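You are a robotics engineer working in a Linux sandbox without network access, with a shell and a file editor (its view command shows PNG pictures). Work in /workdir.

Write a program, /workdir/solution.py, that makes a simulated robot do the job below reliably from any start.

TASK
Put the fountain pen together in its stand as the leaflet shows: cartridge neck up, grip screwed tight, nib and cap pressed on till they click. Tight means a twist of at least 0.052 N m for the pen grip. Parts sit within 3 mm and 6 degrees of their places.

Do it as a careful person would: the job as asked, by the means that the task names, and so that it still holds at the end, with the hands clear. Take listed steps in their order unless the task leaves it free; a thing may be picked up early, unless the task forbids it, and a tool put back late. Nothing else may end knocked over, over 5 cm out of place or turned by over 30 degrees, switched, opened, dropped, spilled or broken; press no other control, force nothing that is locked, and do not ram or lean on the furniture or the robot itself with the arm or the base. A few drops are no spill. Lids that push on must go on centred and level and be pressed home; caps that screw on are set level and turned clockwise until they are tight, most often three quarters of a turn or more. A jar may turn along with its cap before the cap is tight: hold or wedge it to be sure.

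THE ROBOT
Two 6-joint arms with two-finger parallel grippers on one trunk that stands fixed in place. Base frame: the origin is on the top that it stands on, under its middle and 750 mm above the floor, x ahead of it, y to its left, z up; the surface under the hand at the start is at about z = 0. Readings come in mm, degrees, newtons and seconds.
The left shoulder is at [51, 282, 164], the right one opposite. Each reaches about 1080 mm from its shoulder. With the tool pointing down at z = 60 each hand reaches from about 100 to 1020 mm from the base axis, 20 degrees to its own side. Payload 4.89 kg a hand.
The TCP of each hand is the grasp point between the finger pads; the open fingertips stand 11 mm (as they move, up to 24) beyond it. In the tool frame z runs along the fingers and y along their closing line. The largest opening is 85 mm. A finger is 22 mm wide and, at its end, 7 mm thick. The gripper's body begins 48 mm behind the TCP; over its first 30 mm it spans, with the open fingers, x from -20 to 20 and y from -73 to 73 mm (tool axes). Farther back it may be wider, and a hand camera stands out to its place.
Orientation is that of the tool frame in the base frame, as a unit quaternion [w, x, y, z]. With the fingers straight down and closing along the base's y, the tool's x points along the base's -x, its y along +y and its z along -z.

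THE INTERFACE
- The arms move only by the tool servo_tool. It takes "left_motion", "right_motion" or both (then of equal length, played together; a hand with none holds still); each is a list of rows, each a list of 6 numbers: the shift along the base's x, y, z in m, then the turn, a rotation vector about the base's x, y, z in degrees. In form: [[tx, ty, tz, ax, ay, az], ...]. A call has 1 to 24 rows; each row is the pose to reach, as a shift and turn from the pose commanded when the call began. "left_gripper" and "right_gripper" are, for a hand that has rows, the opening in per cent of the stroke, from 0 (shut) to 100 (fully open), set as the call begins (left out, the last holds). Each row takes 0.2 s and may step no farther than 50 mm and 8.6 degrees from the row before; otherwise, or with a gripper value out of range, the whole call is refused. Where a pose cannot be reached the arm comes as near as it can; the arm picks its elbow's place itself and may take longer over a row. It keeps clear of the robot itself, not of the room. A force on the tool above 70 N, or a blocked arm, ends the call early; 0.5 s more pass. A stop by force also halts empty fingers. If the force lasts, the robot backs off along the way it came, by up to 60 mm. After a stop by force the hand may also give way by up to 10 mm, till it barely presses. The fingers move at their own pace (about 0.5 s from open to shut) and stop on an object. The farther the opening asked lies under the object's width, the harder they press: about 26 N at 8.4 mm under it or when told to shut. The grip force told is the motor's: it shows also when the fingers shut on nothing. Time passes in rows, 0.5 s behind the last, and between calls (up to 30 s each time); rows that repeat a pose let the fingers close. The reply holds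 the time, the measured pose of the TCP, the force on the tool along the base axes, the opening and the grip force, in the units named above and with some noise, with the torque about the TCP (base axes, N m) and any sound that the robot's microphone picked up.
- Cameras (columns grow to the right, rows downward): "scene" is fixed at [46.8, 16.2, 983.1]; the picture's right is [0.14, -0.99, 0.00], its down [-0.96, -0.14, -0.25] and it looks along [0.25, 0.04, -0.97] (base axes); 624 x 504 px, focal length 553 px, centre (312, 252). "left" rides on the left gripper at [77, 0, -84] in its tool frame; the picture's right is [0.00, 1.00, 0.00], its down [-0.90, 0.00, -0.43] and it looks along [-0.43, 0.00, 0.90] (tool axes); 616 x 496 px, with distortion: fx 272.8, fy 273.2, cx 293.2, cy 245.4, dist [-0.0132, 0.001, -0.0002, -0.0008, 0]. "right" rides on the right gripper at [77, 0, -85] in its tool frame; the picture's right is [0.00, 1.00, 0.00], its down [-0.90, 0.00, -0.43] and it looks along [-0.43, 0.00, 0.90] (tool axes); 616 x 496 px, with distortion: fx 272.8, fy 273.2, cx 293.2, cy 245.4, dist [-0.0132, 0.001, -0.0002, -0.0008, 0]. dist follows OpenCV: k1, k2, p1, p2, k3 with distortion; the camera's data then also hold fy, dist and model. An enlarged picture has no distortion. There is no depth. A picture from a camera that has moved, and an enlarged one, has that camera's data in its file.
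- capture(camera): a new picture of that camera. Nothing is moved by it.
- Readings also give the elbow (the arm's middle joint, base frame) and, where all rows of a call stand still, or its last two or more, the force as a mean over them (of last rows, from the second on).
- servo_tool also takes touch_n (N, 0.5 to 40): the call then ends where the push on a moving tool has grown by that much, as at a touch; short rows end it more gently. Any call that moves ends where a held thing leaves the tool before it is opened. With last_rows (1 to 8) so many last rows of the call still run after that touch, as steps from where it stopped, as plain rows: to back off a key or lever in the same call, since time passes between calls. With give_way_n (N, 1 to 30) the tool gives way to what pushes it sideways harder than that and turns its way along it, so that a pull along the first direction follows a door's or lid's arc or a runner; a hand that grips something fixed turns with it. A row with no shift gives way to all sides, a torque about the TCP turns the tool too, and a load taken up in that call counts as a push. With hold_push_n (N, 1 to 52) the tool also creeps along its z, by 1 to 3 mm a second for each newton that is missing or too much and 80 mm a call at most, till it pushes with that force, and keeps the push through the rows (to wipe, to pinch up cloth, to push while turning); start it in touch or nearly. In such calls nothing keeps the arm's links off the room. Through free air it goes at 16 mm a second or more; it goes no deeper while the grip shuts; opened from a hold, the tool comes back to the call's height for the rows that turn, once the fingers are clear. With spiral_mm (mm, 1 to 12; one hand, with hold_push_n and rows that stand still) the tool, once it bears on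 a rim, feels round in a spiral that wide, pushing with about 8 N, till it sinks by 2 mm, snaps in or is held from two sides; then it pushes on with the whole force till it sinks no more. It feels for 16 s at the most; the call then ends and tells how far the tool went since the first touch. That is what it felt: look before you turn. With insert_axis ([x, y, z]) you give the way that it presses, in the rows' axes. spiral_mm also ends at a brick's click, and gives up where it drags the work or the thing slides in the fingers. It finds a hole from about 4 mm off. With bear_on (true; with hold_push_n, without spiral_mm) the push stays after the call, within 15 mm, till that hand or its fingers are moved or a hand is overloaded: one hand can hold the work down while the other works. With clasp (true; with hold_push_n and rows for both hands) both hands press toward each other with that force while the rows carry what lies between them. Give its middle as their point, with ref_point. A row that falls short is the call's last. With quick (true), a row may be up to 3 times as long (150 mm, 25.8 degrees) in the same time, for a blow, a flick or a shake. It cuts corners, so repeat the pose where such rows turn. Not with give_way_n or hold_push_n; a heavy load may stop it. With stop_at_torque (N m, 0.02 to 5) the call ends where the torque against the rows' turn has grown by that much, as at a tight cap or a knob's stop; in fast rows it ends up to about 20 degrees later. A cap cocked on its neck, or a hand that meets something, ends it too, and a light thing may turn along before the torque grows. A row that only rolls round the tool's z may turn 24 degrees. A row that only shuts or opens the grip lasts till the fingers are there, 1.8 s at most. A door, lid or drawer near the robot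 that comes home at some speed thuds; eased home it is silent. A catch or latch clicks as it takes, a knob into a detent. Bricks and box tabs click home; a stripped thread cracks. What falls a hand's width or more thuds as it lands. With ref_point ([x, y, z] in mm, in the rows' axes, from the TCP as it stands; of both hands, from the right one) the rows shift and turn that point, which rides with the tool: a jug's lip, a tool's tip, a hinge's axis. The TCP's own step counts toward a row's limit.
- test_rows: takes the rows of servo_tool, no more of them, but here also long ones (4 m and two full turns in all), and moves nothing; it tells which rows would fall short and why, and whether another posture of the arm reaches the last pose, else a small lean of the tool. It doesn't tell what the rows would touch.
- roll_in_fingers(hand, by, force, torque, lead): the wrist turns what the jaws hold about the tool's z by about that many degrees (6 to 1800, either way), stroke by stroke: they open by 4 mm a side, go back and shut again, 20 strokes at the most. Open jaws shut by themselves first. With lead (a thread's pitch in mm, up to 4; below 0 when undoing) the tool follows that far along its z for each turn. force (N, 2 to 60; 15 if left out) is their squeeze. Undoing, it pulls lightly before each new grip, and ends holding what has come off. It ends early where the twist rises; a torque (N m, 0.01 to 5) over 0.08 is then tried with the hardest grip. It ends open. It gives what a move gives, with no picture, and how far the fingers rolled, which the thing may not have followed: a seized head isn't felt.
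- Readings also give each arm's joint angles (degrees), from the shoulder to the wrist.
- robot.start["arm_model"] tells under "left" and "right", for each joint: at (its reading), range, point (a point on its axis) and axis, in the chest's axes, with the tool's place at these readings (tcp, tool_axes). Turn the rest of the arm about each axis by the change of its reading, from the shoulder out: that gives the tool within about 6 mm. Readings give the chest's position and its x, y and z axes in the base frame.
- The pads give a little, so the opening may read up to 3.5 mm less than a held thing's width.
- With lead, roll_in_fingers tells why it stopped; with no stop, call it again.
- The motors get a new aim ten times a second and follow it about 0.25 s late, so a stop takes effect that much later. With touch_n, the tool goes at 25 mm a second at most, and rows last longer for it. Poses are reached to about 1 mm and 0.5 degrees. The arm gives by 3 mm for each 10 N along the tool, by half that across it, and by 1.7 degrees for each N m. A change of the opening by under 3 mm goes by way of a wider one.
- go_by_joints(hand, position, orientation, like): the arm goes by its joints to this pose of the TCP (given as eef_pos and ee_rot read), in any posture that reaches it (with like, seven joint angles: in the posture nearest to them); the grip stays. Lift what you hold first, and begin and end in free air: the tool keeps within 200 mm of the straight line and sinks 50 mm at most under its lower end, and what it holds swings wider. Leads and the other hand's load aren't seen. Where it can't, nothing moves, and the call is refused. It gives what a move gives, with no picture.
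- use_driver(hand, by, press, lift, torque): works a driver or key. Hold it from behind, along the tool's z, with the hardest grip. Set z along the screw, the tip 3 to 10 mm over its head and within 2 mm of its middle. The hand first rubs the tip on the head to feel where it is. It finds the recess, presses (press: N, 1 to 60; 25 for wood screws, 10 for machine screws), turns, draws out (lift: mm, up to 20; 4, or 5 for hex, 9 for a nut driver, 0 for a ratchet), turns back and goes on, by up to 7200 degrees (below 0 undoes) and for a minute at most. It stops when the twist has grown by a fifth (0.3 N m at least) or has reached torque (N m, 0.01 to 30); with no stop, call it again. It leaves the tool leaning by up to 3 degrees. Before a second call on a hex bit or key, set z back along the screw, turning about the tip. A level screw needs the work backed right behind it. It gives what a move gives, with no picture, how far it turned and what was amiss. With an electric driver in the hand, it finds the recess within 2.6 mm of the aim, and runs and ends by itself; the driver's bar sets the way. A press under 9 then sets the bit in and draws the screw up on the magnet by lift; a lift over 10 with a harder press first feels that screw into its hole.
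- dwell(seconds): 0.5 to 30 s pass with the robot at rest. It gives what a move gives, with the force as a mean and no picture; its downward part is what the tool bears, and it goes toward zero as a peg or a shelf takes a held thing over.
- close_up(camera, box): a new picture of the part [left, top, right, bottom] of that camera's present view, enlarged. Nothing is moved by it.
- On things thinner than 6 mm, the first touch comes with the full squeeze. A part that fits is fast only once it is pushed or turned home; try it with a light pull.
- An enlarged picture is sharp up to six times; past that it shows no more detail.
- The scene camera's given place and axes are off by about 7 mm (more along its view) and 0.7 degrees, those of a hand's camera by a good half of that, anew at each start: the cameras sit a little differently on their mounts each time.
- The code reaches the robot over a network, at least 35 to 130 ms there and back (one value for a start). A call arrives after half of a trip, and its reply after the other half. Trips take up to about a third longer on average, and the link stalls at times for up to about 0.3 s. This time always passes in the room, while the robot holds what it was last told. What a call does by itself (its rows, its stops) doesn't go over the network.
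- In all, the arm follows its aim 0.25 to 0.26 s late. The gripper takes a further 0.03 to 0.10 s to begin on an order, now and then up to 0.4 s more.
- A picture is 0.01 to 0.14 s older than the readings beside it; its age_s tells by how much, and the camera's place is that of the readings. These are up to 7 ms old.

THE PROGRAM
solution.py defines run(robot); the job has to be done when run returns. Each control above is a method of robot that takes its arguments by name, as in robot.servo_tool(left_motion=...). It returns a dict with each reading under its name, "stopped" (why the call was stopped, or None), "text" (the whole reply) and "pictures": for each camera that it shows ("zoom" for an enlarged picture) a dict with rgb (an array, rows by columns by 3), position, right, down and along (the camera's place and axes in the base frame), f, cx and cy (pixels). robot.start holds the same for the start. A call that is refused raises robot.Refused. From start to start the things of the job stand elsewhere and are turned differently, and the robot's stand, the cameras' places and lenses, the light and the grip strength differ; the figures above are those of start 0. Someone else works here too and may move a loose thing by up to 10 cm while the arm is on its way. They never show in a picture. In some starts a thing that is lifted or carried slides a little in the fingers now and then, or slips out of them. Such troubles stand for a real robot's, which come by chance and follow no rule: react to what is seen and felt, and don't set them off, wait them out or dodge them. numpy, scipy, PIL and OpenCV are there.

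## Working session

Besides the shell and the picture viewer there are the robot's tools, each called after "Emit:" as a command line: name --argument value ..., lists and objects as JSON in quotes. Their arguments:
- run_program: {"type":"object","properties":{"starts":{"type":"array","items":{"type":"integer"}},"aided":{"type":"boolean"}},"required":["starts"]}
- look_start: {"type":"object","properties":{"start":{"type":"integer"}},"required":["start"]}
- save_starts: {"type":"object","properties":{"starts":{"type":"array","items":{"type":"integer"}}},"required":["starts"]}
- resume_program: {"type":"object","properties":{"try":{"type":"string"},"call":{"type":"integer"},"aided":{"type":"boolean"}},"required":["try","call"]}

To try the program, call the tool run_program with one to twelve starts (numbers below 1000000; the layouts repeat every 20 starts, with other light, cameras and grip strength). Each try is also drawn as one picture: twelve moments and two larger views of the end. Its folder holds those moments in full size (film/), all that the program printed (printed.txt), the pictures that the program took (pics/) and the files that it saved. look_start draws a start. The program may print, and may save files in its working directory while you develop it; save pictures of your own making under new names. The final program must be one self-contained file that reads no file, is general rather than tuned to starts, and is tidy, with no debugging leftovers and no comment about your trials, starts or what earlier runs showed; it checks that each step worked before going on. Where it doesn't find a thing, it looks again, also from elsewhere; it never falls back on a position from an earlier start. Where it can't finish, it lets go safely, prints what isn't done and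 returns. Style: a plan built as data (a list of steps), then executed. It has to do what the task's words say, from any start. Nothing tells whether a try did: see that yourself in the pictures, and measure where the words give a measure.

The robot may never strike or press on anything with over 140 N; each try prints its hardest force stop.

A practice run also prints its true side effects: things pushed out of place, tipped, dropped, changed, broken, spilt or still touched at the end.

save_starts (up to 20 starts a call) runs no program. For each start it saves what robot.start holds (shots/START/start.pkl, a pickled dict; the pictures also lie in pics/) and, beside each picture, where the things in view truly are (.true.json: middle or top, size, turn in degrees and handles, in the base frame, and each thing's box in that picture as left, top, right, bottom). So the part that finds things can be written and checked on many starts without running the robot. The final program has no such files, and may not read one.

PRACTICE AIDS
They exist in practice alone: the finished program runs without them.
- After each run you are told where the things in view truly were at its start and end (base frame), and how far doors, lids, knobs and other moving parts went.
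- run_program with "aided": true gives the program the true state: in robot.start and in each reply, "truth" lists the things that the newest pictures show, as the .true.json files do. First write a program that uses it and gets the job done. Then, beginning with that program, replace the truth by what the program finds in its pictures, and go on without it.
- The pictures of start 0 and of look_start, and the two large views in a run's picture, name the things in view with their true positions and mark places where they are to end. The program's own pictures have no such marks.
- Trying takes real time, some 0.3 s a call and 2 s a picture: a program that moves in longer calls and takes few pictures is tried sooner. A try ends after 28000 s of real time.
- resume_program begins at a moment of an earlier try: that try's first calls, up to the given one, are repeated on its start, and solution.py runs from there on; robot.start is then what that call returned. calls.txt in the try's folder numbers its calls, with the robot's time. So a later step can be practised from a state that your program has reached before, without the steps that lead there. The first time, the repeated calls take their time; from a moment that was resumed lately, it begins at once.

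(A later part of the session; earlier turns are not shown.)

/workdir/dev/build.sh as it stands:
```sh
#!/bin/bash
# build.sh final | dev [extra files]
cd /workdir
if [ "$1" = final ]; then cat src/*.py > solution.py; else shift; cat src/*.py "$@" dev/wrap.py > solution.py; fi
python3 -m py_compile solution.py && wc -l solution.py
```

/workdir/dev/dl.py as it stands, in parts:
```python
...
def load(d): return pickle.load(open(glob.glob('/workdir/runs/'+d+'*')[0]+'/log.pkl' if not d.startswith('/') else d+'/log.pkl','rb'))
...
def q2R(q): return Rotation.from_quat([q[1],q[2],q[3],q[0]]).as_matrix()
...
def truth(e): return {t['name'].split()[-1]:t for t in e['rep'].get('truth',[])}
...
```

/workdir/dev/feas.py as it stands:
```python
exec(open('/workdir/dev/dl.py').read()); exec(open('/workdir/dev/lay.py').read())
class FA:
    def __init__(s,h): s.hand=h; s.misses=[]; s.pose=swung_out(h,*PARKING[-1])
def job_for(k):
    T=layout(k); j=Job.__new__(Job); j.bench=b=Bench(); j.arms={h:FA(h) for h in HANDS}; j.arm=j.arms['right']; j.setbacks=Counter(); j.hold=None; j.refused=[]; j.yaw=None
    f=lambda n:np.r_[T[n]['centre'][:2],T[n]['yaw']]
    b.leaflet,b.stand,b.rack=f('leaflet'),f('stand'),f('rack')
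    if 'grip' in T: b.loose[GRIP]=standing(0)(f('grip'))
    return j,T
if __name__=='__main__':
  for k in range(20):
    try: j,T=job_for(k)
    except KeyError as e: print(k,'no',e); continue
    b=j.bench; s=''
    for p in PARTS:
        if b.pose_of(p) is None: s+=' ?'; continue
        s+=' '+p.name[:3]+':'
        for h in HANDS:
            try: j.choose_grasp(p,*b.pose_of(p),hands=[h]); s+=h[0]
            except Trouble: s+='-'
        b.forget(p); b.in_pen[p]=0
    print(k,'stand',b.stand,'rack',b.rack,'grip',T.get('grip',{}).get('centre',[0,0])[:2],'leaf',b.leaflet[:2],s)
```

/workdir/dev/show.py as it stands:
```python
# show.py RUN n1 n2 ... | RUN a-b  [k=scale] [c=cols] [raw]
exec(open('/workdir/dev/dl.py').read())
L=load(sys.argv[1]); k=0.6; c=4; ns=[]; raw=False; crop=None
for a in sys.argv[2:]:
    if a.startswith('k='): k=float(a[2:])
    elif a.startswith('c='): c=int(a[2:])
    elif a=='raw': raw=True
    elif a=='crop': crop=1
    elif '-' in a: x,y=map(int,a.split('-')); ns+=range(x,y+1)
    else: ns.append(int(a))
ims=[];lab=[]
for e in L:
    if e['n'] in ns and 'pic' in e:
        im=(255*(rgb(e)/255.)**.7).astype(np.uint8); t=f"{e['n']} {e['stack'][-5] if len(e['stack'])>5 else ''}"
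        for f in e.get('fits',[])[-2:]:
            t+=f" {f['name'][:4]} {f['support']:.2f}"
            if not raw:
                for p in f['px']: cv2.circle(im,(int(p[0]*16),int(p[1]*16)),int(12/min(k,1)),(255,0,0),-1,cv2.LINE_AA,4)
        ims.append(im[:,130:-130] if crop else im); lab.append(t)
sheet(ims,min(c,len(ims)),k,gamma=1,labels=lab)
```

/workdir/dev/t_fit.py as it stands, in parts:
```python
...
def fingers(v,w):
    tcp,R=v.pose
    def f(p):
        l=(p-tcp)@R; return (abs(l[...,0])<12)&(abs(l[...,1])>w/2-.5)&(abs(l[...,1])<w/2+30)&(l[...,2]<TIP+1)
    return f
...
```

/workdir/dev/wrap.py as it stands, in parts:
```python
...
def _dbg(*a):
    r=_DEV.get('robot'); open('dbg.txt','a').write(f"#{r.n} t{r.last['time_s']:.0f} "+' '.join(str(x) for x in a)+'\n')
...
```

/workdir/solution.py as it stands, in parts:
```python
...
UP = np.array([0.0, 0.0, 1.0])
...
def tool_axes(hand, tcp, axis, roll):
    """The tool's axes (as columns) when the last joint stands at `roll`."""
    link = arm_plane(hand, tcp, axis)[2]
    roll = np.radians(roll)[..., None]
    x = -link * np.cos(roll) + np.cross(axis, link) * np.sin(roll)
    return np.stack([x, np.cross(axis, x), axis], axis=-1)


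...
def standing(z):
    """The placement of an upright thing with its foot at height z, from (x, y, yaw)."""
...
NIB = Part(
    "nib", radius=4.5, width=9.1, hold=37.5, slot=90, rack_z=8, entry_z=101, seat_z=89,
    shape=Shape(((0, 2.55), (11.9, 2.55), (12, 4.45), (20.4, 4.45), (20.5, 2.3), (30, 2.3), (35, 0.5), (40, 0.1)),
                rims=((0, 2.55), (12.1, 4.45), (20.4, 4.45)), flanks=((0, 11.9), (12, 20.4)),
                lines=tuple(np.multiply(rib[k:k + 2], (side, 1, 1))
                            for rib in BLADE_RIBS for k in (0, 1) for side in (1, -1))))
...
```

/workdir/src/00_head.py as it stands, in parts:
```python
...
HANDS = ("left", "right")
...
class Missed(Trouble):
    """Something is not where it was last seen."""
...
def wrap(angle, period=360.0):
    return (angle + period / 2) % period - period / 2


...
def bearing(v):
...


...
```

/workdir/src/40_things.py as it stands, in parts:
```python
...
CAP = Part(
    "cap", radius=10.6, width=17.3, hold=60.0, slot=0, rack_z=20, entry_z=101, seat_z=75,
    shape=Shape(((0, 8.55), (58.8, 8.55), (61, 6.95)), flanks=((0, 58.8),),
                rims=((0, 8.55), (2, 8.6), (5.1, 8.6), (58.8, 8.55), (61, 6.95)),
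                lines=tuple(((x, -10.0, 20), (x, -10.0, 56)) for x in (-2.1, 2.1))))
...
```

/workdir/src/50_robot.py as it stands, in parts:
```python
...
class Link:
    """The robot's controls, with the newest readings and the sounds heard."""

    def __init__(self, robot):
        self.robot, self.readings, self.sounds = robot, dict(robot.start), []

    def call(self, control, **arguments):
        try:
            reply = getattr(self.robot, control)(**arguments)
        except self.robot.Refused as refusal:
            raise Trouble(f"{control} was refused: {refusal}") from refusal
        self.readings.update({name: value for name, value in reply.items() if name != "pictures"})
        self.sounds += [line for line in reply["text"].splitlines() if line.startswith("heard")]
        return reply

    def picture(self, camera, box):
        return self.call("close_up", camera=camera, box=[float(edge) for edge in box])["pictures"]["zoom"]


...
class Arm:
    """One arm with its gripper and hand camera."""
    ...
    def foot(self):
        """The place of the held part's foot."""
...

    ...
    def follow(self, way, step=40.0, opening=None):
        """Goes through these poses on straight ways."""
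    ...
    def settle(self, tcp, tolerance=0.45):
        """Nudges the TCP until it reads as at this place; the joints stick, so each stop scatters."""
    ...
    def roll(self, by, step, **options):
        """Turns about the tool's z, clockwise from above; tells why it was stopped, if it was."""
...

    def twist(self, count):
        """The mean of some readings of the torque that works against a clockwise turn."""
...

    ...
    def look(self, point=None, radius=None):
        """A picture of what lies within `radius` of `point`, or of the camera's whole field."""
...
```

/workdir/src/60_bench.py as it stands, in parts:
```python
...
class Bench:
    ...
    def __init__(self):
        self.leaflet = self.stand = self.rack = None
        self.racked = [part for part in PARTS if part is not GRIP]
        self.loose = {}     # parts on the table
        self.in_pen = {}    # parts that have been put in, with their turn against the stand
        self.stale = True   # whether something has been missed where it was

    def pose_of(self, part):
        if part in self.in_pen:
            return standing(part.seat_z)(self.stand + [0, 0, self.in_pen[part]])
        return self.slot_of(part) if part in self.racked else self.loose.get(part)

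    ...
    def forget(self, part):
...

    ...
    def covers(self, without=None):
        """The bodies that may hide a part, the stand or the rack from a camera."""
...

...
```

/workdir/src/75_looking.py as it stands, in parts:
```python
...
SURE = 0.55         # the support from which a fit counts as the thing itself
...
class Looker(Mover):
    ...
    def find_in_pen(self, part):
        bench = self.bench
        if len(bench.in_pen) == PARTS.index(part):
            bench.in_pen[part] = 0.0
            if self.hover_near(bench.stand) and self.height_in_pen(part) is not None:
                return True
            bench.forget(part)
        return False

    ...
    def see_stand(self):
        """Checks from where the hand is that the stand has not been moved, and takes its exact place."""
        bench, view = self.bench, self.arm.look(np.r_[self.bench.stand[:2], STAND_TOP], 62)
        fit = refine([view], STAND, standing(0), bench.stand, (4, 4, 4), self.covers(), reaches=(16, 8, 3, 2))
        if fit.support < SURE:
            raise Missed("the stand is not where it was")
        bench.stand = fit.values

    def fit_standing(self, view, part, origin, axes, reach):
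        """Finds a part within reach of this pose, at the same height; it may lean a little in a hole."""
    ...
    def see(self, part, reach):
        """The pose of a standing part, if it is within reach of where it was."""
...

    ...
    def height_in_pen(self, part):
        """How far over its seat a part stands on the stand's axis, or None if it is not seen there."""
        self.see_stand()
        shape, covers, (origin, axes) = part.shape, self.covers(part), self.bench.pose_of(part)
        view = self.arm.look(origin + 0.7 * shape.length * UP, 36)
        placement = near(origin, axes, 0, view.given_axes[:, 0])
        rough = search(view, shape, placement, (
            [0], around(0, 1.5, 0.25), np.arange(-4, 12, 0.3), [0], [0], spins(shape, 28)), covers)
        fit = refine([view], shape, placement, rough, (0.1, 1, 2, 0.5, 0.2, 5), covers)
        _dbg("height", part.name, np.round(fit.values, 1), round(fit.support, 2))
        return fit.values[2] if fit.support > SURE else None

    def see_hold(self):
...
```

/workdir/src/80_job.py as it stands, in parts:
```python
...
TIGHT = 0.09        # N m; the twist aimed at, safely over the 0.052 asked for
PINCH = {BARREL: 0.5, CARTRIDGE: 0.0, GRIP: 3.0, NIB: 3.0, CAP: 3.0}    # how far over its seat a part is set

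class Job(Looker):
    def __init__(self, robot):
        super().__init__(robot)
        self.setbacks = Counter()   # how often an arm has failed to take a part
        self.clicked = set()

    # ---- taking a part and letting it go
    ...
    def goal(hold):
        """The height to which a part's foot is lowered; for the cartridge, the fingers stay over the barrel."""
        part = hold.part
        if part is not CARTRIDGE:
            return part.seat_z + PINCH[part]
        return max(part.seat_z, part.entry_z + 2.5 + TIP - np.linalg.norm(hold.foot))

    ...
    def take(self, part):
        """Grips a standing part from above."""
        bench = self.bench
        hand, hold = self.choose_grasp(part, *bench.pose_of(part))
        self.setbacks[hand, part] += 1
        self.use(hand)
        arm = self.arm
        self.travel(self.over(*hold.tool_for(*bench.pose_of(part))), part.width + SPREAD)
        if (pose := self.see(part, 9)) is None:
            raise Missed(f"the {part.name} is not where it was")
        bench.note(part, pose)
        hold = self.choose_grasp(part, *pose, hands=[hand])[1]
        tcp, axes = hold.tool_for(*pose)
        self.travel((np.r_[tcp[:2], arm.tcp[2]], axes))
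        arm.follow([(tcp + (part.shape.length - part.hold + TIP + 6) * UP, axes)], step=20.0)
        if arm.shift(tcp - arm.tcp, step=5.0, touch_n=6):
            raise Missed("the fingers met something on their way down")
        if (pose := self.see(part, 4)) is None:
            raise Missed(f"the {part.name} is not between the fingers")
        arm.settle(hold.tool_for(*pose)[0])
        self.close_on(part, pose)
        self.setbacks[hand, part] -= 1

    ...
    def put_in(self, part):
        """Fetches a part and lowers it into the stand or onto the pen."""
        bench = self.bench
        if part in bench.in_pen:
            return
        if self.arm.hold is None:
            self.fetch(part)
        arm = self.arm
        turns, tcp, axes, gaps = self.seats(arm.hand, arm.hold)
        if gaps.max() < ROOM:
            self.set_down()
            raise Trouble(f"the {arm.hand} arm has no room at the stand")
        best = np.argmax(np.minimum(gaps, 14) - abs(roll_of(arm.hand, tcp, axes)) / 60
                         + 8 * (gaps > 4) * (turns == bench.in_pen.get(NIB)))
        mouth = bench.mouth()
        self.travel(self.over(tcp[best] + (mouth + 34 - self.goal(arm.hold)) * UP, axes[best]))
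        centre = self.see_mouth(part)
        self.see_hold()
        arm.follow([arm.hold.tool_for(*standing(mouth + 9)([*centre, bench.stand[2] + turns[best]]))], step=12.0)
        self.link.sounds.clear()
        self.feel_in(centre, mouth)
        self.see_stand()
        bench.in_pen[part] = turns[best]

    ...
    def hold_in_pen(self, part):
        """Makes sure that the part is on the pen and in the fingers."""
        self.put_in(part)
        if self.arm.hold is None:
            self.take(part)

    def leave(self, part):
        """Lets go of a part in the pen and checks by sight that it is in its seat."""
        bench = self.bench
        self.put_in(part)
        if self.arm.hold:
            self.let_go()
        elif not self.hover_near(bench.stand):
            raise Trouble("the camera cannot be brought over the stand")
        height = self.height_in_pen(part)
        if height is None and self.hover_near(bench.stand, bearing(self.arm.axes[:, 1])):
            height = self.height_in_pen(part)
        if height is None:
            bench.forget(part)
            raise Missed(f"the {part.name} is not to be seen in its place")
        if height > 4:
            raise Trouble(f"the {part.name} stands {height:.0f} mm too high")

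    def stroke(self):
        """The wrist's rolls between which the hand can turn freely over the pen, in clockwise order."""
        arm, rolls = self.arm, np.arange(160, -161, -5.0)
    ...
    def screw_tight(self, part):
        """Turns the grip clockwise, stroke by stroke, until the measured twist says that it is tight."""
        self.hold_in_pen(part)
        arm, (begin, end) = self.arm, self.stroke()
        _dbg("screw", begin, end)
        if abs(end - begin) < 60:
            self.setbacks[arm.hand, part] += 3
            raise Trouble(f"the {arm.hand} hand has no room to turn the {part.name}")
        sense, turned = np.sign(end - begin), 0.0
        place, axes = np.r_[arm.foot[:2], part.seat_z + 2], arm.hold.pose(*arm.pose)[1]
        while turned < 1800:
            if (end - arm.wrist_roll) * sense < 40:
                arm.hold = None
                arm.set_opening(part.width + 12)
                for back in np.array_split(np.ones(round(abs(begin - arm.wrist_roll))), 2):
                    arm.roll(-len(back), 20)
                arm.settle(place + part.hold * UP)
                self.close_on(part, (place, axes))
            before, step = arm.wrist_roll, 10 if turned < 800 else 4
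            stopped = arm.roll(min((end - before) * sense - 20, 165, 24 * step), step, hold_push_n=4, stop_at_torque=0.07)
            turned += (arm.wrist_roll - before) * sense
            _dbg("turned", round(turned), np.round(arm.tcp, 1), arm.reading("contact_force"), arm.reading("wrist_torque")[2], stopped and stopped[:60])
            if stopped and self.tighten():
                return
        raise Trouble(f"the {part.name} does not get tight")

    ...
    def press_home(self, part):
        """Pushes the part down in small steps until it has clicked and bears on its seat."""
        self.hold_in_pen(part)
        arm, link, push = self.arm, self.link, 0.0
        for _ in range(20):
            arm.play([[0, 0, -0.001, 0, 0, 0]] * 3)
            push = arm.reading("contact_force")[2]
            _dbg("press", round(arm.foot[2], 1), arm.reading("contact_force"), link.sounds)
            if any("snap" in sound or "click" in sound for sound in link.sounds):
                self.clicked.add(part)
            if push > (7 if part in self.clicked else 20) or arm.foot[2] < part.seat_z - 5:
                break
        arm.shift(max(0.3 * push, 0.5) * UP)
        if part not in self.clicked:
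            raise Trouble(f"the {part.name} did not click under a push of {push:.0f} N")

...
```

```bash
cd /workdir; python3 - <<'E'
def sub(f,*pairs):
    s=open(f).read()
    for a,b in pairs:
        assert a in s,(f,a); s=s.replace(a,b)
    open(f,'w').write(s)
sub('src/60_bench.py',
("with their turn against the stand","with their turn against the stand and height over their seat"),
("            return standing(part.seat_z)(self.stand + [0, 0, self.in_pen[part]])","            spin, height = self.in_pen[part]\n            return standing(part.seat_z + height)(self.stand + [0, 0, spin])"))
sub('src/75_looking.py',
("bench.in_pen[part] = 0.0","bench.in_pen[part] = 0.0, 0.0"),
("""        shape, covers, (origin, axes) = part.shape, self.covers(part), self.bench.pose_of(part)
        view = self.arm.look(origin + 0.7""","""        bench, shape, covers = self.bench, part.shape, self.covers(part)
        spin = bench.in_pen[part][0]
        origin, axes = standing(part.seat_z)(bench.stand + [0, 0, spin])
        view = self.arm.look(origin + 0.7"""),
("""        return fit.values[2] if fit.support > SURE else None
""","""        if fit.support < SURE:
            return None
        bench.in_pen[part] = spin, fit.values[2]
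        return fit.values[2]
"""))
sub('src/80_job.py',
("        self.clicked = set()\n",""),
("(turns == bench.in_pen.get(NIB)))","(NIB in bench.in_pen and turns == bench.in_pen[NIB][0]))"),
("bench.in_pen[part] = turns[best]","bench.in_pen[part] = turns[best], 0.0"),
("""        if (pose := self.see(part, 9)) is None:""","""        if part in bench.in_pen:
            self.height_in_pen(part)
        if (pose := self.see(part, 9)) is None:"""),
("""        if height > 4:
""","""        if height > 4:
            pose = bench.pose_of(part)
            bench.forget(part)
            bench.loose[part] = pose
"""),
("""                for back in np.array_split(np.ones(round(abs(begin - arm.wrist_roll))), 2):
                    arm.roll(-len(back), 20)
                arm.settle(place + part.hold * UP)
""","""                arm.follow([(tcp, tool_axes(arm.hand, tcp, -UP, begin))])
                arm.settle(tcp)
"""),
("""        while turned < 1800:""","""        tcp = place + part.hold * UP
        while turned < 1800:"""),
("""            if any("snap" in sound or "click" in sound for sound in link.sounds):
                self.clicked.add(part)
            if push > (7 if part in self.clicked else 20)""","""            if push > (7 if link.clicked else 20)"""),
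("if part not in self.clicked:","if not link.clicked:"),
("self.link.sounds.clear()","self.link.clicked = False"),
(", link.sounds)",", link.clicked)"),
("PINCH = {","SET_OVER = {"),("PINCH[part]","SET_OVER[part]"),
("""        self.put_in(part)
        if self.arm.hold is None:
            self.take(part)
""","""        if self.arm.hold is None:
            self.take(part)
"""),
("Makes sure that the part is on the pen and in the fingers.","Takes hold of a part on the pen again, if it has been let go."),
("""        bench = self.bench
        self.put_in(part)
        if self.arm.hold:""","""        bench = self.bench
        if self.arm.hold:"""))
sub('src/50_robot.py',
("with the newest readings and the sounds heard.","with the newest readings and whether a click has been heard."),
("self.robot, self.readings, self.sounds = robot, dict(robot.start), []","self.robot, self.readings, self.clicked = robot, dict(robot.start), False"),
("""        self.sounds += [line for line in reply["text"].splitlines() if line.startswith("heard")]""",
"""        self.clicked |= any(line.startswith("heard") and ("snap" in line or "click" in line)
                            for line in reply["text"].splitlines())"""))
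sub('dev/feas.py',("b.in_pen[p]=0","b.in_pen[p]=0,0"))
E
cat > dev/sub.py <<'E'
def sub(f,*pairs):
    f='/workdir/'+f; s=open(f).read()
    for a,b in pairs:
        assert a in s,(f,a); s=s.replace(a,b)
    open(f,'w').write(s)
E
dev/build.sh dev; python3 -m pyflakes solution.py 2>/dev/null | head
```

```text
1643 solution.py
```

Emit:
run_program --starts '[5,8]' --aided true

```text
start 5: the program crashed; ended at 3 s after 2 calls; force stops 0; side effects: none; picture: runs/015_start5/film.png
truly, at the start (base frame, mm): pen stand middle [197.0, 262.0, 15.0], turned 165.0 degrees; pen barrel middle [241.0, -6.0, 38.0], turned -116.0 degrees; pen cap middle [201.0, -86.0, 51.0], turned -116.0 degrees; fountain pen leaflet middle [441.0, 223.0, 133.0], turned -96.0 degrees; pen parts rack middle [202.0, -86.0, 17.0], turned -116.0 degrees
truly, at the end (base frame, mm): pen stand middle [197.0, 262.0, 15.0], turned 165.0 degrees; pen barrel middle [241.0, -6.0, 38.0], turned -116.0 degrees; ink cartridge middle [182.0, -127.0, 41.0], turned -116.0 degrees; pen grip middle [168.0, -238.0, 19.0], turned 167.0 degrees; pen nib middle [162.0, -167.0, 28.0], turned -116.0 degrees; pen cap middle [201.0, -86.0, 51.0], turned -116.0 degrees; fountain pen leaflet middle [441.0, 223.0, 133.0], turned -96.0 degrees
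e_as_main
  File "<frozen runpy>", line 88, in _run_code
  File "solution.py", line 1628, in run
    try: _run(r)
         ~~~~^^^
  File "solution.py", line 1590, in run
    step.action(job, *step.parts)
    ~~~~~~~~~~~^^^^^^^^^^^^^^^^^^
  File "solution.py", line 1056, in clear_the_view
    self.switch_to("right")
    ~~~~~~~~~~~~~~^^^^^^^^^
  File "solution.py", line 1041, in switch_to
    self.rise()
    ~~~~~~~~~^^
  File "solution.py", line 1030, in rise
    top, axes = self.over(*arm.pose)
                ~~~~~~~~~^^^^^^^^^^^
  File "solution.py", line 1025, in over
    return tcp + max(self.bench.highest() + 15 - self.lowest(tcp, axes), 0) * UP, axes
                     ~~~~~~~~~~~~~~~~~~^^
  File "solution.py", line 942, in highest
    for part, origin, axes in self.placed()])
                              ~~~~~~~~~~~^^
  File "solution.py", line 921, in placed
    return [(part, *self.pose_of(part)) for part in PARTS if part is not without and self.pose_of(part) is not None]
                                                                                     ~~~~~~~~~~~~^^^^^^
  File "solution.py", line 914, in pose_of
    return self.slot_of(part) if part in self.racked else self.loose.get(part)
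           ~~~~~~~~~~~~^^^^^^
  File "solution.py", line 917, in slot_of
    origin, axes = standing(part.rack_z)(self.rack)
                   ~~~~~~~~~~~~~~~~~~~~~^^^^^^^^^^^
  File "solution.py", line 510, in placement
    x, y, yaw = np.moveaxis(np.asarray(values, float), -1, 0)
                ~~~~~~~~~~~^^^^^^^^^^^^^^^^^^^^^^^^^^^^^^^^^^
    source = normalize_axis_tuple(source, a.ndim, 'source')
    axis = tuple(normalize_axis_index(ax, ndim, argname) for ax in axis)
    axis = tuple(normalize_axis_index(ax, ndim, argname) for ax in axis)
                 ~~~~~~~~~~~~~~~~~~~~^^^^^^^^^^^^^^^^^^^
numpy.exceptions.AxisError: source: axis -1 is out of bounds for array of dimension 0

start 8: the program crashed; ended at 4 s after 2 calls; force stops 0; side effects: none; picture: runs/015_start8/film.png
truly, at the start (base frame, mm): pen stand middle [76.0, 219.0, 15.0], turned -81.0 degrees; pen barrel middle [131.0, 114.0, 38.0], turned -90.0 degrees; ink cartridge middle [131.0, -21.0, 41.0], turned -90.0 degrees; pen nib middle [130.0, -66.0, 28.0], turned -90.0 degrees; pen cap middle [130.0, 24.0, 51.0], turned -90.0 degrees; fountain pen leaflet middle [377.0, 320.0, 133.0], turned -96.0 degrees
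truly, at the end (base frame, mm): pen stand middle [76.0, 219.0, 15.0], turned -81.0 degrees; pen barrel middle [131.0, 114.0, 38.0], turned -90.0 degrees; ink cartridge middle [131.0, -21.0, 41.0], turned -90.0 degrees; pen grip middle [215.0, 86.0, 19.0], turned 110.0 degrees; pen nib middle [130.0, -66.0, 28.0], turned -90.0 degrees; pen cap middle [130.0, 24.0, 51.0], turned -90.0 degrees; fountain pen leaflet middle [377.0, 320.0, 133.0], turned -96.0 degrees
e_as_main
  File "<frozen runpy>", line 88, in _run_code
  File "solution.py", line 1628, in run
    try: _run(r)
         ~~~~^^^
  File "solution.py", line 1590, in run
    step.action(job, *step.parts)
    ~~~~~~~~~~~^^^^^^^^^^^^^^^^^^
  File "solution.py", line 1056, in clear_the_view
    self.switch_to("right")
    ~~~~~~~~~~~~~~^^^^^^^^^
  File "solution.py", line 1041, in switch_to
    self.rise()
    ~~~~~~~~~^^
  File "solution.py", line 1030, in rise
    top, axes = self.over(*arm.pose)
                ~~~~~~~~~^^^^^^^^^^^
  File "solution.py", line 1025, in over
    return tcp + max(self.bench.highest() + 15 - self.lowest(tcp, axes), 0) * UP, axes
                     ~~~~~~~~~~~~~~~~~~^^
  File "solution.py", line 942, in highest
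    for part, origin, axes in self.placed()])
                              ~~~~~~~~~~~^^
  File "solution.py", line 921, in placed
    return [(part, *self.pose_of(part)) for part in PARTS if part is not without and self.pose_of(part) is not None]
                                                                                     ~~~~~~~~~~~~^^^^^^
  File "solution.py", line 914, in pose_of
    return self.slot_of(part) if part in self.racked else self.loose.get(part)
           ~~~~~~~~~~~~^^^^^^
  File "solution.py", line 917, in slot_of
    origin, axes = standing(part.rack_z)(self.rack)
                   ~~~~~~~~~~~~~~~~~~~~~^^^^^^^^^^^
  File "solution.py", line 510, in placement
    x, y, yaw = np.moveaxis(np.asarray(values, float), -1, 0)
                ~~~~~~~~~~~^^^^^^^^^^^^^^^^^^^^^^^^^^^^^^^^^^
    source = normalize_axis_tuple(source, a.ndim, 'source')
    axis = tuple(normalize_axis_index(ax, ndim, argname) for ax in axis)
    axis = tuple(normalize_axis_index(ax, ndim, argname) for ax in axis)
                 ~~~~~~~~~~~~~~~~~~~~^^^^^^^^^^^^^^^^^^^
numpy.exceptions.AxisError: source: axis -1 is out of bounds for array of dimension 0
```

```bash
cd /workdir; python3 - <<'E'
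exec(open('dev/sub.py').read())
sub('src/60_bench.py',("if part in self.racked else self.loose.get(part)","if part in self.racked and self.rack is not None else self.loose.get(part)"))
sub('src/80_job.py',("""            raise Missed(f"the {part.name} is not where it was")""","""            bench.forget(part)
            raise Missed(f"the {part.name} is not where it was")"""))
E
dev/build.sh dev
```

```text
1644 solution.py
```

Emit:
run_program --starts '[5]' --aided true

```text
start 5: the program ran to its end; ended at 640 s after 413 calls; force stops 0; side effects: none; picture: runs/016_start5/film.png
truly, at the start (base frame, mm): pen stand middle [197.0, 262.0, 15.0], turned 165.0 degrees; pen barrel middle [241.0, -6.0, 38.0], turned -116.0 degrees; pen cap middle [201.0, -86.0, 51.0], turned -116.0 degrees; fountain pen leaflet middle [441.0, 223.0, 133.0], turned -96.0 degrees; pen parts rack middle [202.0, -86.0, 17.0], turned -116.0 degrees
truly, at the end (base frame, mm): pen stand middle [197.0, 263.0, 15.0], turned 163.0 degrees; pen barrel middle [197.0, 263.0, 38.0], turned -77.0 degrees; pen grip middle [197.0, 263.0, 83.0], turned -70.0 degrees; pen cap middle [197.0, 262.0, 106.0], turned -17.0 degrees; fountain pen leaflet middle [441.0, 223.0, 133.0], turned -96.0 degrees
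The pen is put together.
```

```bash
cd /workdir; cut -c1-130 runs/016_start5/dbg.txt | grep -v ' press '
```

```text
#30 t72 see barrel [-2.  -0.7  0.   0.1 -0.   1.3] 0.98
#34 t77 see barrel [-0.3 -0.1 -0.  -0.1 -0.  -1.5] 0.96
#41 t84 hold barrel [ 0.3 -0.5  0.   0.6  0.3  3.5] 0.89 [ 0.1 -0.5  0.   0.6  1.1  3.6] 0.82
#46 t91 hold barrel [ 0.1 -0.  -0.  -0.1 -1.1  0.3] 0.82 [ 0.1 -0.  -0.  -0.1 -1.1  0.3] 0.84
#51 t99 tap barrel 0 26.6 [-0.4  -0.32]
#53 t106 tap barrel 1 5.4 [-0.44  0.53]
#59 t110 height barrel [-0.   0.1 -0.9  0.1 -0.1  0.4] 0.92
#61 t114 see cartridge [-0.   0.1  0.  -0.   0.   0. ] 0.99
#65 t118 see cartridge [-0.1  0.3  0.   0.1  0.   0. ] 0.81
#69 t122 hold cartridge [-0.2  0.2  0.  -0.1  0.4 -0. ] 0.79 [-0.4  0.2 -0.  -0.1  2.1  0. ] 0.86
#74 t130 see barrel [-0.2  0.1  0.   0.4  0.   1.3] 0.92
#75 t130 hold cartridge [ 0.2 -0.1 -0.   0.  -0.3 -0.7] 0.76 [ 0.4 -0.1  0.   0.1 -2.5 -0. ] 0.88
#82 t148 tap cartridge 0 21.1 [-0.83 -0.05]
#87 t151 height cartridge [-0.   0.5 -0.9  0.  -0.  -0. ] 0.89
#108 t210 see grip [ 0.5 -0.1 -0.  -0.  -0.   0. ] 0.88
#112 t215 see grip [-0.4 -0.2 -0.   0.1 -0.1 -3.8] 0.82
#116 t219 hold grip [-0.  -0.4 -0.  -0.1  0.1  0. ] 0.81 [-0.1 -0.4  0.   0.   0.5  0. ] 0.86
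#122 t232 see barrel [ 0.3  0.1  0.  -0.  -0.  -0.2] 0.95
#123 t232 hold grip [ 0.3 -0.7  0.  -0.6 -0.  -0. ] 0.79 [ 0.3 -0.7  0.  -0.6 -0.1 -0. ] 0.81
#128 t242 tap grip 0 67.0 [0.44 0.9 ]
#129 t242 screw 160.0 35.0
#141 t259 turned 105 [197.  262.  107.5] [-1.2 -0.4  2.8] 0.0 None
#145 t268 turned 210 [196.7 262.5 107.4] [-3.3  0.4  4.4] 0.04 None
#150 t279 turned 316 [197.  262.2 107.7] [-1.7 -1.7  3.3] -0.02 None
#159 t292 turned 421 [197.  262.9 107.3] [-1.2  0.1  3.1] 0.04 None
#167 t305 turned 526 [196.7 261.9 107.1] [-3.4  0.   3.8] -0.03 None
#172 t316 turned 631 [196.7 262.  107.2] [-0.6  0.4  2.9] 0.02 None
#181 t329 turned 736 [196.5 262.1 108.2] [-1.5  0.1  3.9] 0.02 None
#185 t339 turned 841 [196.5 262.5 107.2] [ 0.3 -0.3  4.2] 0.03 None
#189 t351 turned 937 [197.3 262.6 107.9] [-0.5  1.   3.7] 0.0 None
#194 t364 turned 1033 [197.5 262.9 108. ] [-0.9 -1.3  4.6] 0.03 None
#199 t375 turned 1077 [197.2 262.4 107.3] [ 0.5 -0.9  1. ] 0.0 stopped in row 12 (left hand): the torque grew by the amount
#203 t380 twist -0.003 116.8 107.3 [0.9 0.7 1.3]
#207 t384 twist 0.067 115.4 107.2 [-0.4 -0.2  2.5]
#211 t388 twist 0.043 113.9 107.3 [-0.6 -0.4  0.1]
#215 t393 twist 0.067 111.9 107.2 [-1.8 -1.5  2.6]
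#219 t397 twist 0.083 110.7 107.2 [-0.6  0.3  3. ]
#229 t408 twist 0.097 108.9 107.0 [-1.7 -0.4  3.1]
#239 t418 twist 0.077 107.9 106.9 [-1.7  0.6  6.2]
#249 t429 twist 0.077 106.3 107.0 [-1.1 -0.2  3.7]
#259 t440 twist 0.077 104.6 107.0 [-0.2  0.7  3.1]
#269 t450 twist 0.06 103.6 106.9 [-0.6 -0.7  3. ]
#271 t453 turned 1090 [197.4 262.1 106.9] [ 0.  -0.6  0.3] 0.06 stopped in row 4 (left hand): the torque grew by the amount 
#275 t458 twist 0.09 88.9 106.9 [0.1 0.  0.1]
#285 t469 twist 0.123 87.6 107.0 [-0.6 -0.1  0.7]
#297 t480 height grip [ 0.   0.   0.2  0.1 -0.  -0. ] 0.91
#300 t488 see nib [-0.1  0.5 -0.  -0.1 -0.  -0.2] 0.85
#304 t494 see nib [-0.1 -0.4 -0.   0.1 -0.   0.3] 0.88
#313 t502 hold nib [ 0.3 -0.2 -0.   0.2 -0.3  1.9] 0.87 [ 0.4 -0.1 -0.   0.1  0.9  4.5] 0.74
#319 t512 see grip [ 0.1  0.   0.   0.1 -0.   0. ] 0.9
#320 t512 hold nib [-0.3 -0.7 -0.  -0.2 -0.6 -1.1] 0.65 [-0.4 -1.   0.  -0.6 -0.6 -7.3] 0.61
#325 t521 tap nib 0 92.6 [-0.81  0.3 ]
#340 t536 height nib [-0.   0.1 -0.6  0.1 -0.  -3.6] 0.7
#343 t543 see cap [ 0.6 -0.7  0.   0.1 -0.2 -0.3] 0.95
#347 t549 see cap [-0.7 -0.1 -0.   0.1 -0.2 -0.3] 0.93
#352 t554 hold cap [-0.1  0.2 -0.  -0.3 -0.1 -0. ] 0.92 [-0.1  0.2 -0.  -0.3 -0.1 -0. ] 0.92
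#358 t565 see grip [-0.4 -0.   0.   0.1 -0.   0. ] 0.84
#359 t565 hold cap [-0.1 -0.7 -0.  -0.3  0.1  0.2] 0.89 [-0.1 -0.7 -0.  -0.3  0.1  0.1] 0.9
#364 t575 tap cap 0 101.0 [0.83 1.05]
#366 t578 tap cap 1 100.4 [-0.49 -0.22]
#368 t580 tap cap 2 101.1 [0.72 0.66]
#370 t583 tap cap 3 100.9 [1.05 0.04]
#372 t585 tap cap 4 100.5 [-1.05  0.36]
#374 t588 tap cap 5 101.2 [0.74 0.03]
#376 t590 tap cap 6 101.0 [-0.57 -1.87]
#378 t593 tap cap 7 100.9 [-1.08  0.58]
#380 t595 tap cap 8 100.7 [ 0.27 -0.14]
#382 t598 tap cap 9 100.9 [ 0.14 -1.25]
#384 t600 tap cap 10 100.9 [-0.27  1.9 ]
#386 t603 tap cap 11 101.0 [ 0.65 -1.3 ]
#388 t605 tap cap 12 100.9 [-1.06 -0.37]
#390 t608 tap cap 13 101.1 [0.8  0.95]
#392 t610 tap cap 14 101.0 [-0.04 -0.47]
#394 t613 tap cap 15 101.0 [-0.34  1.3 ]
#396 t616 tap cap 16 100.9 [ 0.89 -0.85]
#399 t623 tap cap 17 78.0 [-0.56 -1.14]
#412 t635 height cap [ 0.   0.1  0.4 -0.1 -0.2  0.1] 0.92
```

```bash
cd /workdir; cat > dev/tq.py <<'E'
exec(open('/workdir/dev/dl.py').read())
for d in sorted(glob.glob('/workdir/runs/'+sys.argv[1]+'*')):
    L=load(d); out=[]; acc=[]; ff=0
    for e in L:
        if 'screw' not in e['note']: continue
        r=e['rep']; T=truth(e)
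        for h in HANDS:
            if h+'_motion' in e['kw']: hand=h
        if e['call']=='dwell': acc.append(r[hand+'_wrist_torque'][2]); last=e; ff=r[hand+'_finger_force']
        elif acc:
            T=truth(last); R=q2R(last['pose'][hand][1])
            if 'grip' in T and 'barrel' in T: out.append('%.3f(%d) g-b %d b-s %d s %d hand-g %d'%(np.mean(acc),len(acc),wrap(T['grip']['yaw']-T['barrel']['yaw']),wrap(T['barrel']['yaw']-T['stand']['yaw'],60),T['stand']['yaw'],wrap(bearing(R[:,0])-T['grip']['yaw'])))
            acc=[]
    print(d[-11:],'finger force',ff,'|',' | '.join(out))
E
python3 dev/tq.py 016; python3 dev/tq.py 014
```

```text
/016_start5 finger force 35.8 | -0.003(3) g-b 19 b-s -4 s 164 hand-g -11 | 0.067(3) g-b 19 b-s -5 s 164 hand-g -11 | 0.043(3) g-b 17 b-s -5 s 164 hand-g -11 | 0.067(3) g-b 16 b-s -5 s 164 hand-g -11 | 0.077(9) g-b 15 b-s -5 s 164 hand-g -12 | 0.073(9) g-b 14 b-s -5 s 164 hand-g -13 | 0.081(9) g-b 13 b-s -5 s 164 hand-g -13 | 0.061(9) g-b 13 b-s -6 s 164 hand-g -13 | 0.074(9) g-b 12 b-s -6 s 164 hand-g -14 | 0.060(3) g-b 11 b-s -6 s 164 hand-g -14 | 0.080(9) g-b 7 b-s -5 s 163 hand-g -25 | 0.108(9) g-b 7 b-s -6 s 163 hand-g -25
/014_start0 finger force 25.9 | 0.013(4) g-b 113 b-s -4 s -38 hand-g 142 | 0.065(4) g-b 113 b-s -6 s -38 hand-g 143 | 0.078(4) g-b 111 b-s -6 s -38 hand-g 143 | 0.107(4) g-b 109 b-s -6 s -38 hand-g 143
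014_start10 finger force 30.4 | 0.013(4) g-b 120 b-s -5 s -153 hand-g 75 | 0.072(4) g-b 119 b-s -6 s -153 hand-g 75 | 0.085(4) g-b 117 b-s -6 s -153 hand-g 75 | 0.075(4) g-b 115 b-s -6 s -153 hand-g 75 | 0.075(4) g-b 113 b-s -6 s -153 hand-g 75 | 0.088(4) g-b 111 b-s -5 s -154 hand-g 75
014_start11 finger force 28.5 | 0.007(4) g-b 123 b-s -4 s 102 hand-g 103 | 0.053(4) g-b 123 b-s -5 s 102 hand-g 102 | 0.083(4) g-b 122 b-s -6 s 102 hand-g 102 | 0.105(4) g-b 121 b-s -6 s 102 hand-g 101
014_start12 finger force 29.0 | 0.003(4) g-b -147 b-s -4 s 154 hand-g -25 | 0.070(4) g-b -148 b-s -5 s 154 hand-g -24 | 0.058(4) g-b -149 b-s -6 s 154 hand-g -25 | 0.080(4) g-b -150 b-s -6 s 154 hand-g -25 | 0.090(4) g-b -152 b-s -6 s 154 hand-g -25
/014_start5 finger force 0 | 
/014_start6 finger force 37.9 | 0.033(4) g-b -162 b-s -4 s 25 hand-g 69 | 0.065(4) g-b -163 b-s -5 s 25 hand-g 70 | 0.060(4) g-b -164 b-s -6 s 25 hand-g 69 | 0.077(4) g-b -166 b-s -6 s 25 hand-g 69 | 0.092(4) g-b -168 b-s -6 s 25 hand-g 69
/014_start7 finger force 32.3 | 0.000(4) g-b 54 b-s -4 s -7 hand-g 172 | 0.055(4) g-b 53 b-s -5 s -7 hand-g 172 | 0.090(4) g-b 51 b-s -5 s -7 hand-g 172
/014_start8 finger force 0 | 
```

```bash
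cd /workdir; cat > dev/x3.py <<'E'
_ti=Job.tighten
def _tighten(s):
    ok=_ti(s)
    if ok:
        a=s.arm; _dbg('UNDO')
        for i in range(12): a.roll(-1.5,.75); _dbg('undo',round(a.twist(4),3),round(a.wrist_roll,1))
        a.roll(12,1); _dbg('REDO')
        for i in range(16):
            if abs(a.wrist_roll)>168: break
            a.roll(2.5,.8); _dbg('redo',round(a.twist(4),3),round(a.wrist_roll,1))
        a.roll(-7,2)
    return ok
Job.tighten=_tighten
_sh=Arm.shift
def _shift(s,by,step=40.0,**k):
    r=_sh(s,by,step,**k)
    if s.hold and s.hold.part is CAP and (step==3 or step==1 and r): s.look(np.r_[s.foot[:2],95],22)
    return r
Arm.shift=_shift
E
dev/build.sh dev dev/x3.py
```

```text
1663 solution.py
```

Emit:
run_program --starts '[5,8]' --aided true

```text
start 5: the program ran to its end; ended at 2223 s after 1795 calls; force stops 0; side effects: none; picture: runs/017_start5/film.png
truly, at the start (base frame, mm): pen stand middle [197.0, 262.0, 15.0], turned 165.0 degrees; pen barrel middle [241.0, -6.0, 38.0], turned -116.0 degrees; pen cap middle [201.0, -86.0, 51.0], turned -116.0 degrees; fountain pen leaflet middle [441.0, 223.0, 133.0], turned -96.0 degrees; pen parts rack middle [202.0, -86.0, 17.0], turned -116.0 degrees
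truly, at the end (base frame, mm): pen stand middle [200.0, 265.0, 15.0], turned 12.0 degrees; pen barrel middle [200.0, 265.0, 38.0], turned 134.0 degrees; pen grip middle [200.0, 265.0, 83.0], turned 148.0 degrees; pen cap middle [201.0, -86.0, 51.0], turned -116.0 degrees; fountain pen leaflet middle [441.0, 223.0, 133.0], turned -96.0 degrees
Trying to let go of the grip and check it: the stand is not where it was.
Trying to let go of the grip and check it: the stand is not where it was.
Trying to let go of the grip and check it: the stand is not where it was.
Trying to let go of the grip and check it: the stand is not where it was.
Trying to let go of the grip and check it: the stand is not where it was.
Trying to let go of the grip and check it: the stand is not where it was.
Trying to let go of the grip and check it: the stand is not where it was.
Not done: let go of the grip and check it; set the nib into the grip; press the nib on till it clicks; let go of the nib and check it; set the cap over the nib; press the cap on till it clicks; let go of the cap and check it.

start 8: the program ran to its end; ended at 1953 s after 1628 calls; force stops 0; side effects: none; picture: runs/017_start8/film.png
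truly, at the start (base frame, mm): pen stand middle [76.0, 219.0, 15.0], turned -81.0 degrees; pen barrel middle [131.0, 114.0, 38.0], turned -90.0 degrees; ink cartridge middle [131.0, -21.0, 41.0], turned -90.0 degrees; pen nib middle [130.0, -66.0, 28.0], turned -90.0 degrees; pen cap middle [130.0, 24.0, 51.0], turned -90.0 degrees; fountain pen leaflet middle [377.0, 320.0, 133.0], turned -96.0 degrees
truly, at the end (base frame, mm): pen stand middle [77.0, 219.0, 15.0], turned 66.0 degrees; pen barrel middle [77.0, 219.0, 38.0], turned 66.0 degrees; pen grip middle [77.0, 219.0, 83.0], turned -90.0 degrees; pen nib middle [130.0, -66.0, 28.0], turned -90.0 degrees; pen cap middle [130.0, 24.0, 51.0], turned -90.0 degrees
Trying to let go of the grip and check it: the stand is not where it was.
Trying to let go of the grip and check it: the stand is not where it was.
Trying to let go of the grip and check it: the stand is not where it was.
Trying to let go of the grip and check it: the stand is not where it was.
Trying to let go of the grip and check it: the stand is not where it was.
Trying to let go of the grip and check it: the stand is not where it was.
Trying to let go of the grip and check it: the stand is not where it was.
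Not done: let go of the grip and check it; set the nib into the grip; press the nib on till it clicks; let go of the nib and check it; set the cap over the nib; press the cap on till it clicks; let go of the cap and check it.
```

```bash
cd /workdir; for s in 5 8; do awk '/TROUBLE/{exit} /twist|undo|redo|UNDO|REDO/{printf "%s %s; ", $3,$4}' runs/017_start$s/dbg.txt; echo; done; python3 dev/tq.py 017 | sed 's/([0-9])//g; s/g-b //g; s/b-s //g; s/hand-g //g' | cut -c1-1050; grep -c crack runs/017_start*/calls.txt; grep ' see cart\|hold cart' runs/017_start8/dbg.txt
```

```text
twist 0.01; twist 0.046; twist 0.047; twist 0.073; twist 0.093; twist 0.093; twist 0.057; twist 0.1; twist 0.08; twist 0.063; twist 0.007; twist 0.083; twist 0.114; UNDO ; undo -0.003; undo -0.005; undo -0.033; undo -0.075; undo -0.08; undo -0.09; undo -0.08; undo -0.1; undo -0.092; undo -0.095; undo -0.037; undo -0.065; REDO ; redo 0.087; redo 0.083; redo 0.055; redo 0.05; redo 0.083; redo 0.09; redo 0.08; redo 0.143; redo 0.1; redo 0.066; redo 0.103; redo 0.11; redo 0.085; redo 0.12; redo 0.088; redo 0.092; 
twist 0.017; twist 0.053; twist 0.057; twist 0.077; twist 0.08; twist 0.093; twist 0.08; twist 0.073; twist 0.084; twist 0.07; twist -0.01; twist 0.073; twist 0.097; UNDO ; undo 0.0; undo -0.002; undo -0.02; undo -0.068; undo -0.05; undo -0.08; undo -0.08; undo -0.065; undo -0.073; undo -0.072; undo -0.066; undo -0.087; REDO ; redo 0.105; redo 0.1; redo 0.08; redo 0.065; redo 0.105; redo 0.083; redo 0.077; redo 0.12; redo 0.158; redo 0.13; redo 0.125; redo 0.12; redo 0.097; redo 0.153; redo 0.103; redo 0.105; 
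/017_start5 finger force 36.0 | 0.010 26 -4 s 165 -19 | 0.047 26 -4 s 164 -19 | 0.047 25 -5 s 164 -19 | 0.068 24 -5 s 164 -19 | 0.071 23 -6 s 164 -19 | 0.076 22 -5 s 163 -19 | 0.057 21 -5 s 163 -20 | 0.073 19 -5 s 163 -19 | 0.069 20 -6 s 162 -20 | 0.063 19 -5 s 161 -20 | 0.007 14 -4 s 161 -25 | 0.048 14 -5 s 161 -25 | 0.097 14 -6 s 160 -24 | -0.003 14 2 s 160 -24 | -0.005 14 4 s 160 -25 | -0.033 14 5 s 160 -24 | -0.075 15 6 s 160 -25 | -0.080 16 5 s 161 -24 | -0.090 16 6 s 161 -24 | -0.080 18 6 s 161 -24 | -0.100 19 6 s 161 -24 | -0.093 19 6 s 162 -23 | -0.095 21 5 s 163 -24 | -0.037 20 5 s 165 -23 | -0.065 22 5 s 165 -24 | 0.088 20 -6 s 164 -24 | 0.082 17 -6 s 164 -23 | 0.055 16 -5 s 162 -24 | 0.050 16 -5 s 159 -23 | 0.082 14 -5 s 159 -24 | 0.090 14 -6 s 159 -25 | 0.080 14 -5 s 156 -26 | 0.143 14 -6 s 155 -26 | 0.100 14 -6 s 153 -27 | 0.065 14 -5 s 150 -27 | 0.103 14 -6 s 149 -28 | 0.110 14 -7 s 148 -28 | 0.085 14 -6 s 145 -29 | 0.120 14 -6 s 144 -30 | 0.088 14 -6 s 142 -31 | 0.092 14 -6 s 141 -32 | 0.013 14 1 s 141 47 | 0.013 14 0 s
/017_start8 finger force 38.6 | 0.017 -145 -5 s -81 -108 | 0.053 -145 -6 s -81 -109 | 0.057 -146 -5 s -82 -109 | 0.083 -148 -5 s -82 -109 | 0.076 -149 -6 s -82 -108 | 0.082 -150 -6 s -82 -109 | 0.079 -152 -6 s -82 -108 | 0.071 -152 -5 s -84 -109 | 0.086 -152 -6 s -84 -109 | 0.070 -154 -6 s -84 -109 | -0.010 -157 -5 s -86 -109 | 0.071 -157 -5 s -87 -109 | 0.099 -156 -7 s -87 -110 | 0.000 -157 2 s -87 -109 | -0.002 -157 3 s -87 -109 | -0.020 -156 4 s -87 -109 | -0.068 -157 6 s -87 -109 | -0.050 -157 5 s -85 -108 | -0.080 -157 6 s -85 -108 | -0.080 -155 5 s -84 -108 | -0.065 -154 5 s -84 -108 | -0.073 -153 5 s -84 -107 | -0.073 -153 6 s -84 -107 | -0.065 -153 6 s -84 -105 | -0.087 -151 6 s -84 -106 | 0.105 -153 -6 s -85 -105 | 0.100 -155 -6 s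 -85 -105 | 0.080 -155 -6 s -87 -106 | 0.065 -156 -6 s -89 -106 | 0.105 -156 -7 s -90 -106 | 0.083 -157 -6 s -93 -106 | 0.077 -157 -6 s -96 -105 | 0.120 -157 -7 s -97 -105 | 0.158 -157 -7 s -99 -106 | 0.130 -157 -6 s -102 -106 | 0.125 -157 -7 s -104 -106 | 0.120 -157 -6 s -107 -106 | 0.098 -157 -6 s 
runs/017_start5/calls.txt:0
runs/017_start8/calls.txt:0
#59 t94 see cartridge [-0.1 -1.2 -0.   0.  -0.   0.1] 0.61
#63 t98 see cartridge [ 0.2  0.1 -0.  -0.2 -0.   0.8] 0.59
#69 t104 hold cartridge [-0.1 -0.9 -0.   0.8  0.2 -0.1] 0.7 [ 0.2 -1.   0.   0.3 -2.9  0. ] 0.76
#75 t110 hold cartridge [ 0.3 -0.2  0.   0.   0.4 -0. ] 0.61 [ 0.1 -0.3 -0.   0.2  2.5  0. ] 0.62
```

```bash
cd /workdir; python3 dev/show.py 017_start8 59 63 69 75 k=0.9 c=4 crop; cp pics/a.png pics/b.png; python3 dev/show.py 017_start8 59 63 69 75 k=0.9 c=4 crop raw; python3 -c "
from PIL import Image; import numpy as np
Image.fromarray(np.vstack([np.array(Image.open('/workdir/pics/'+n)) for n in('a.png','b.png')])).save('/workdir/pics/a.png')"
```

```text
(no output)
```

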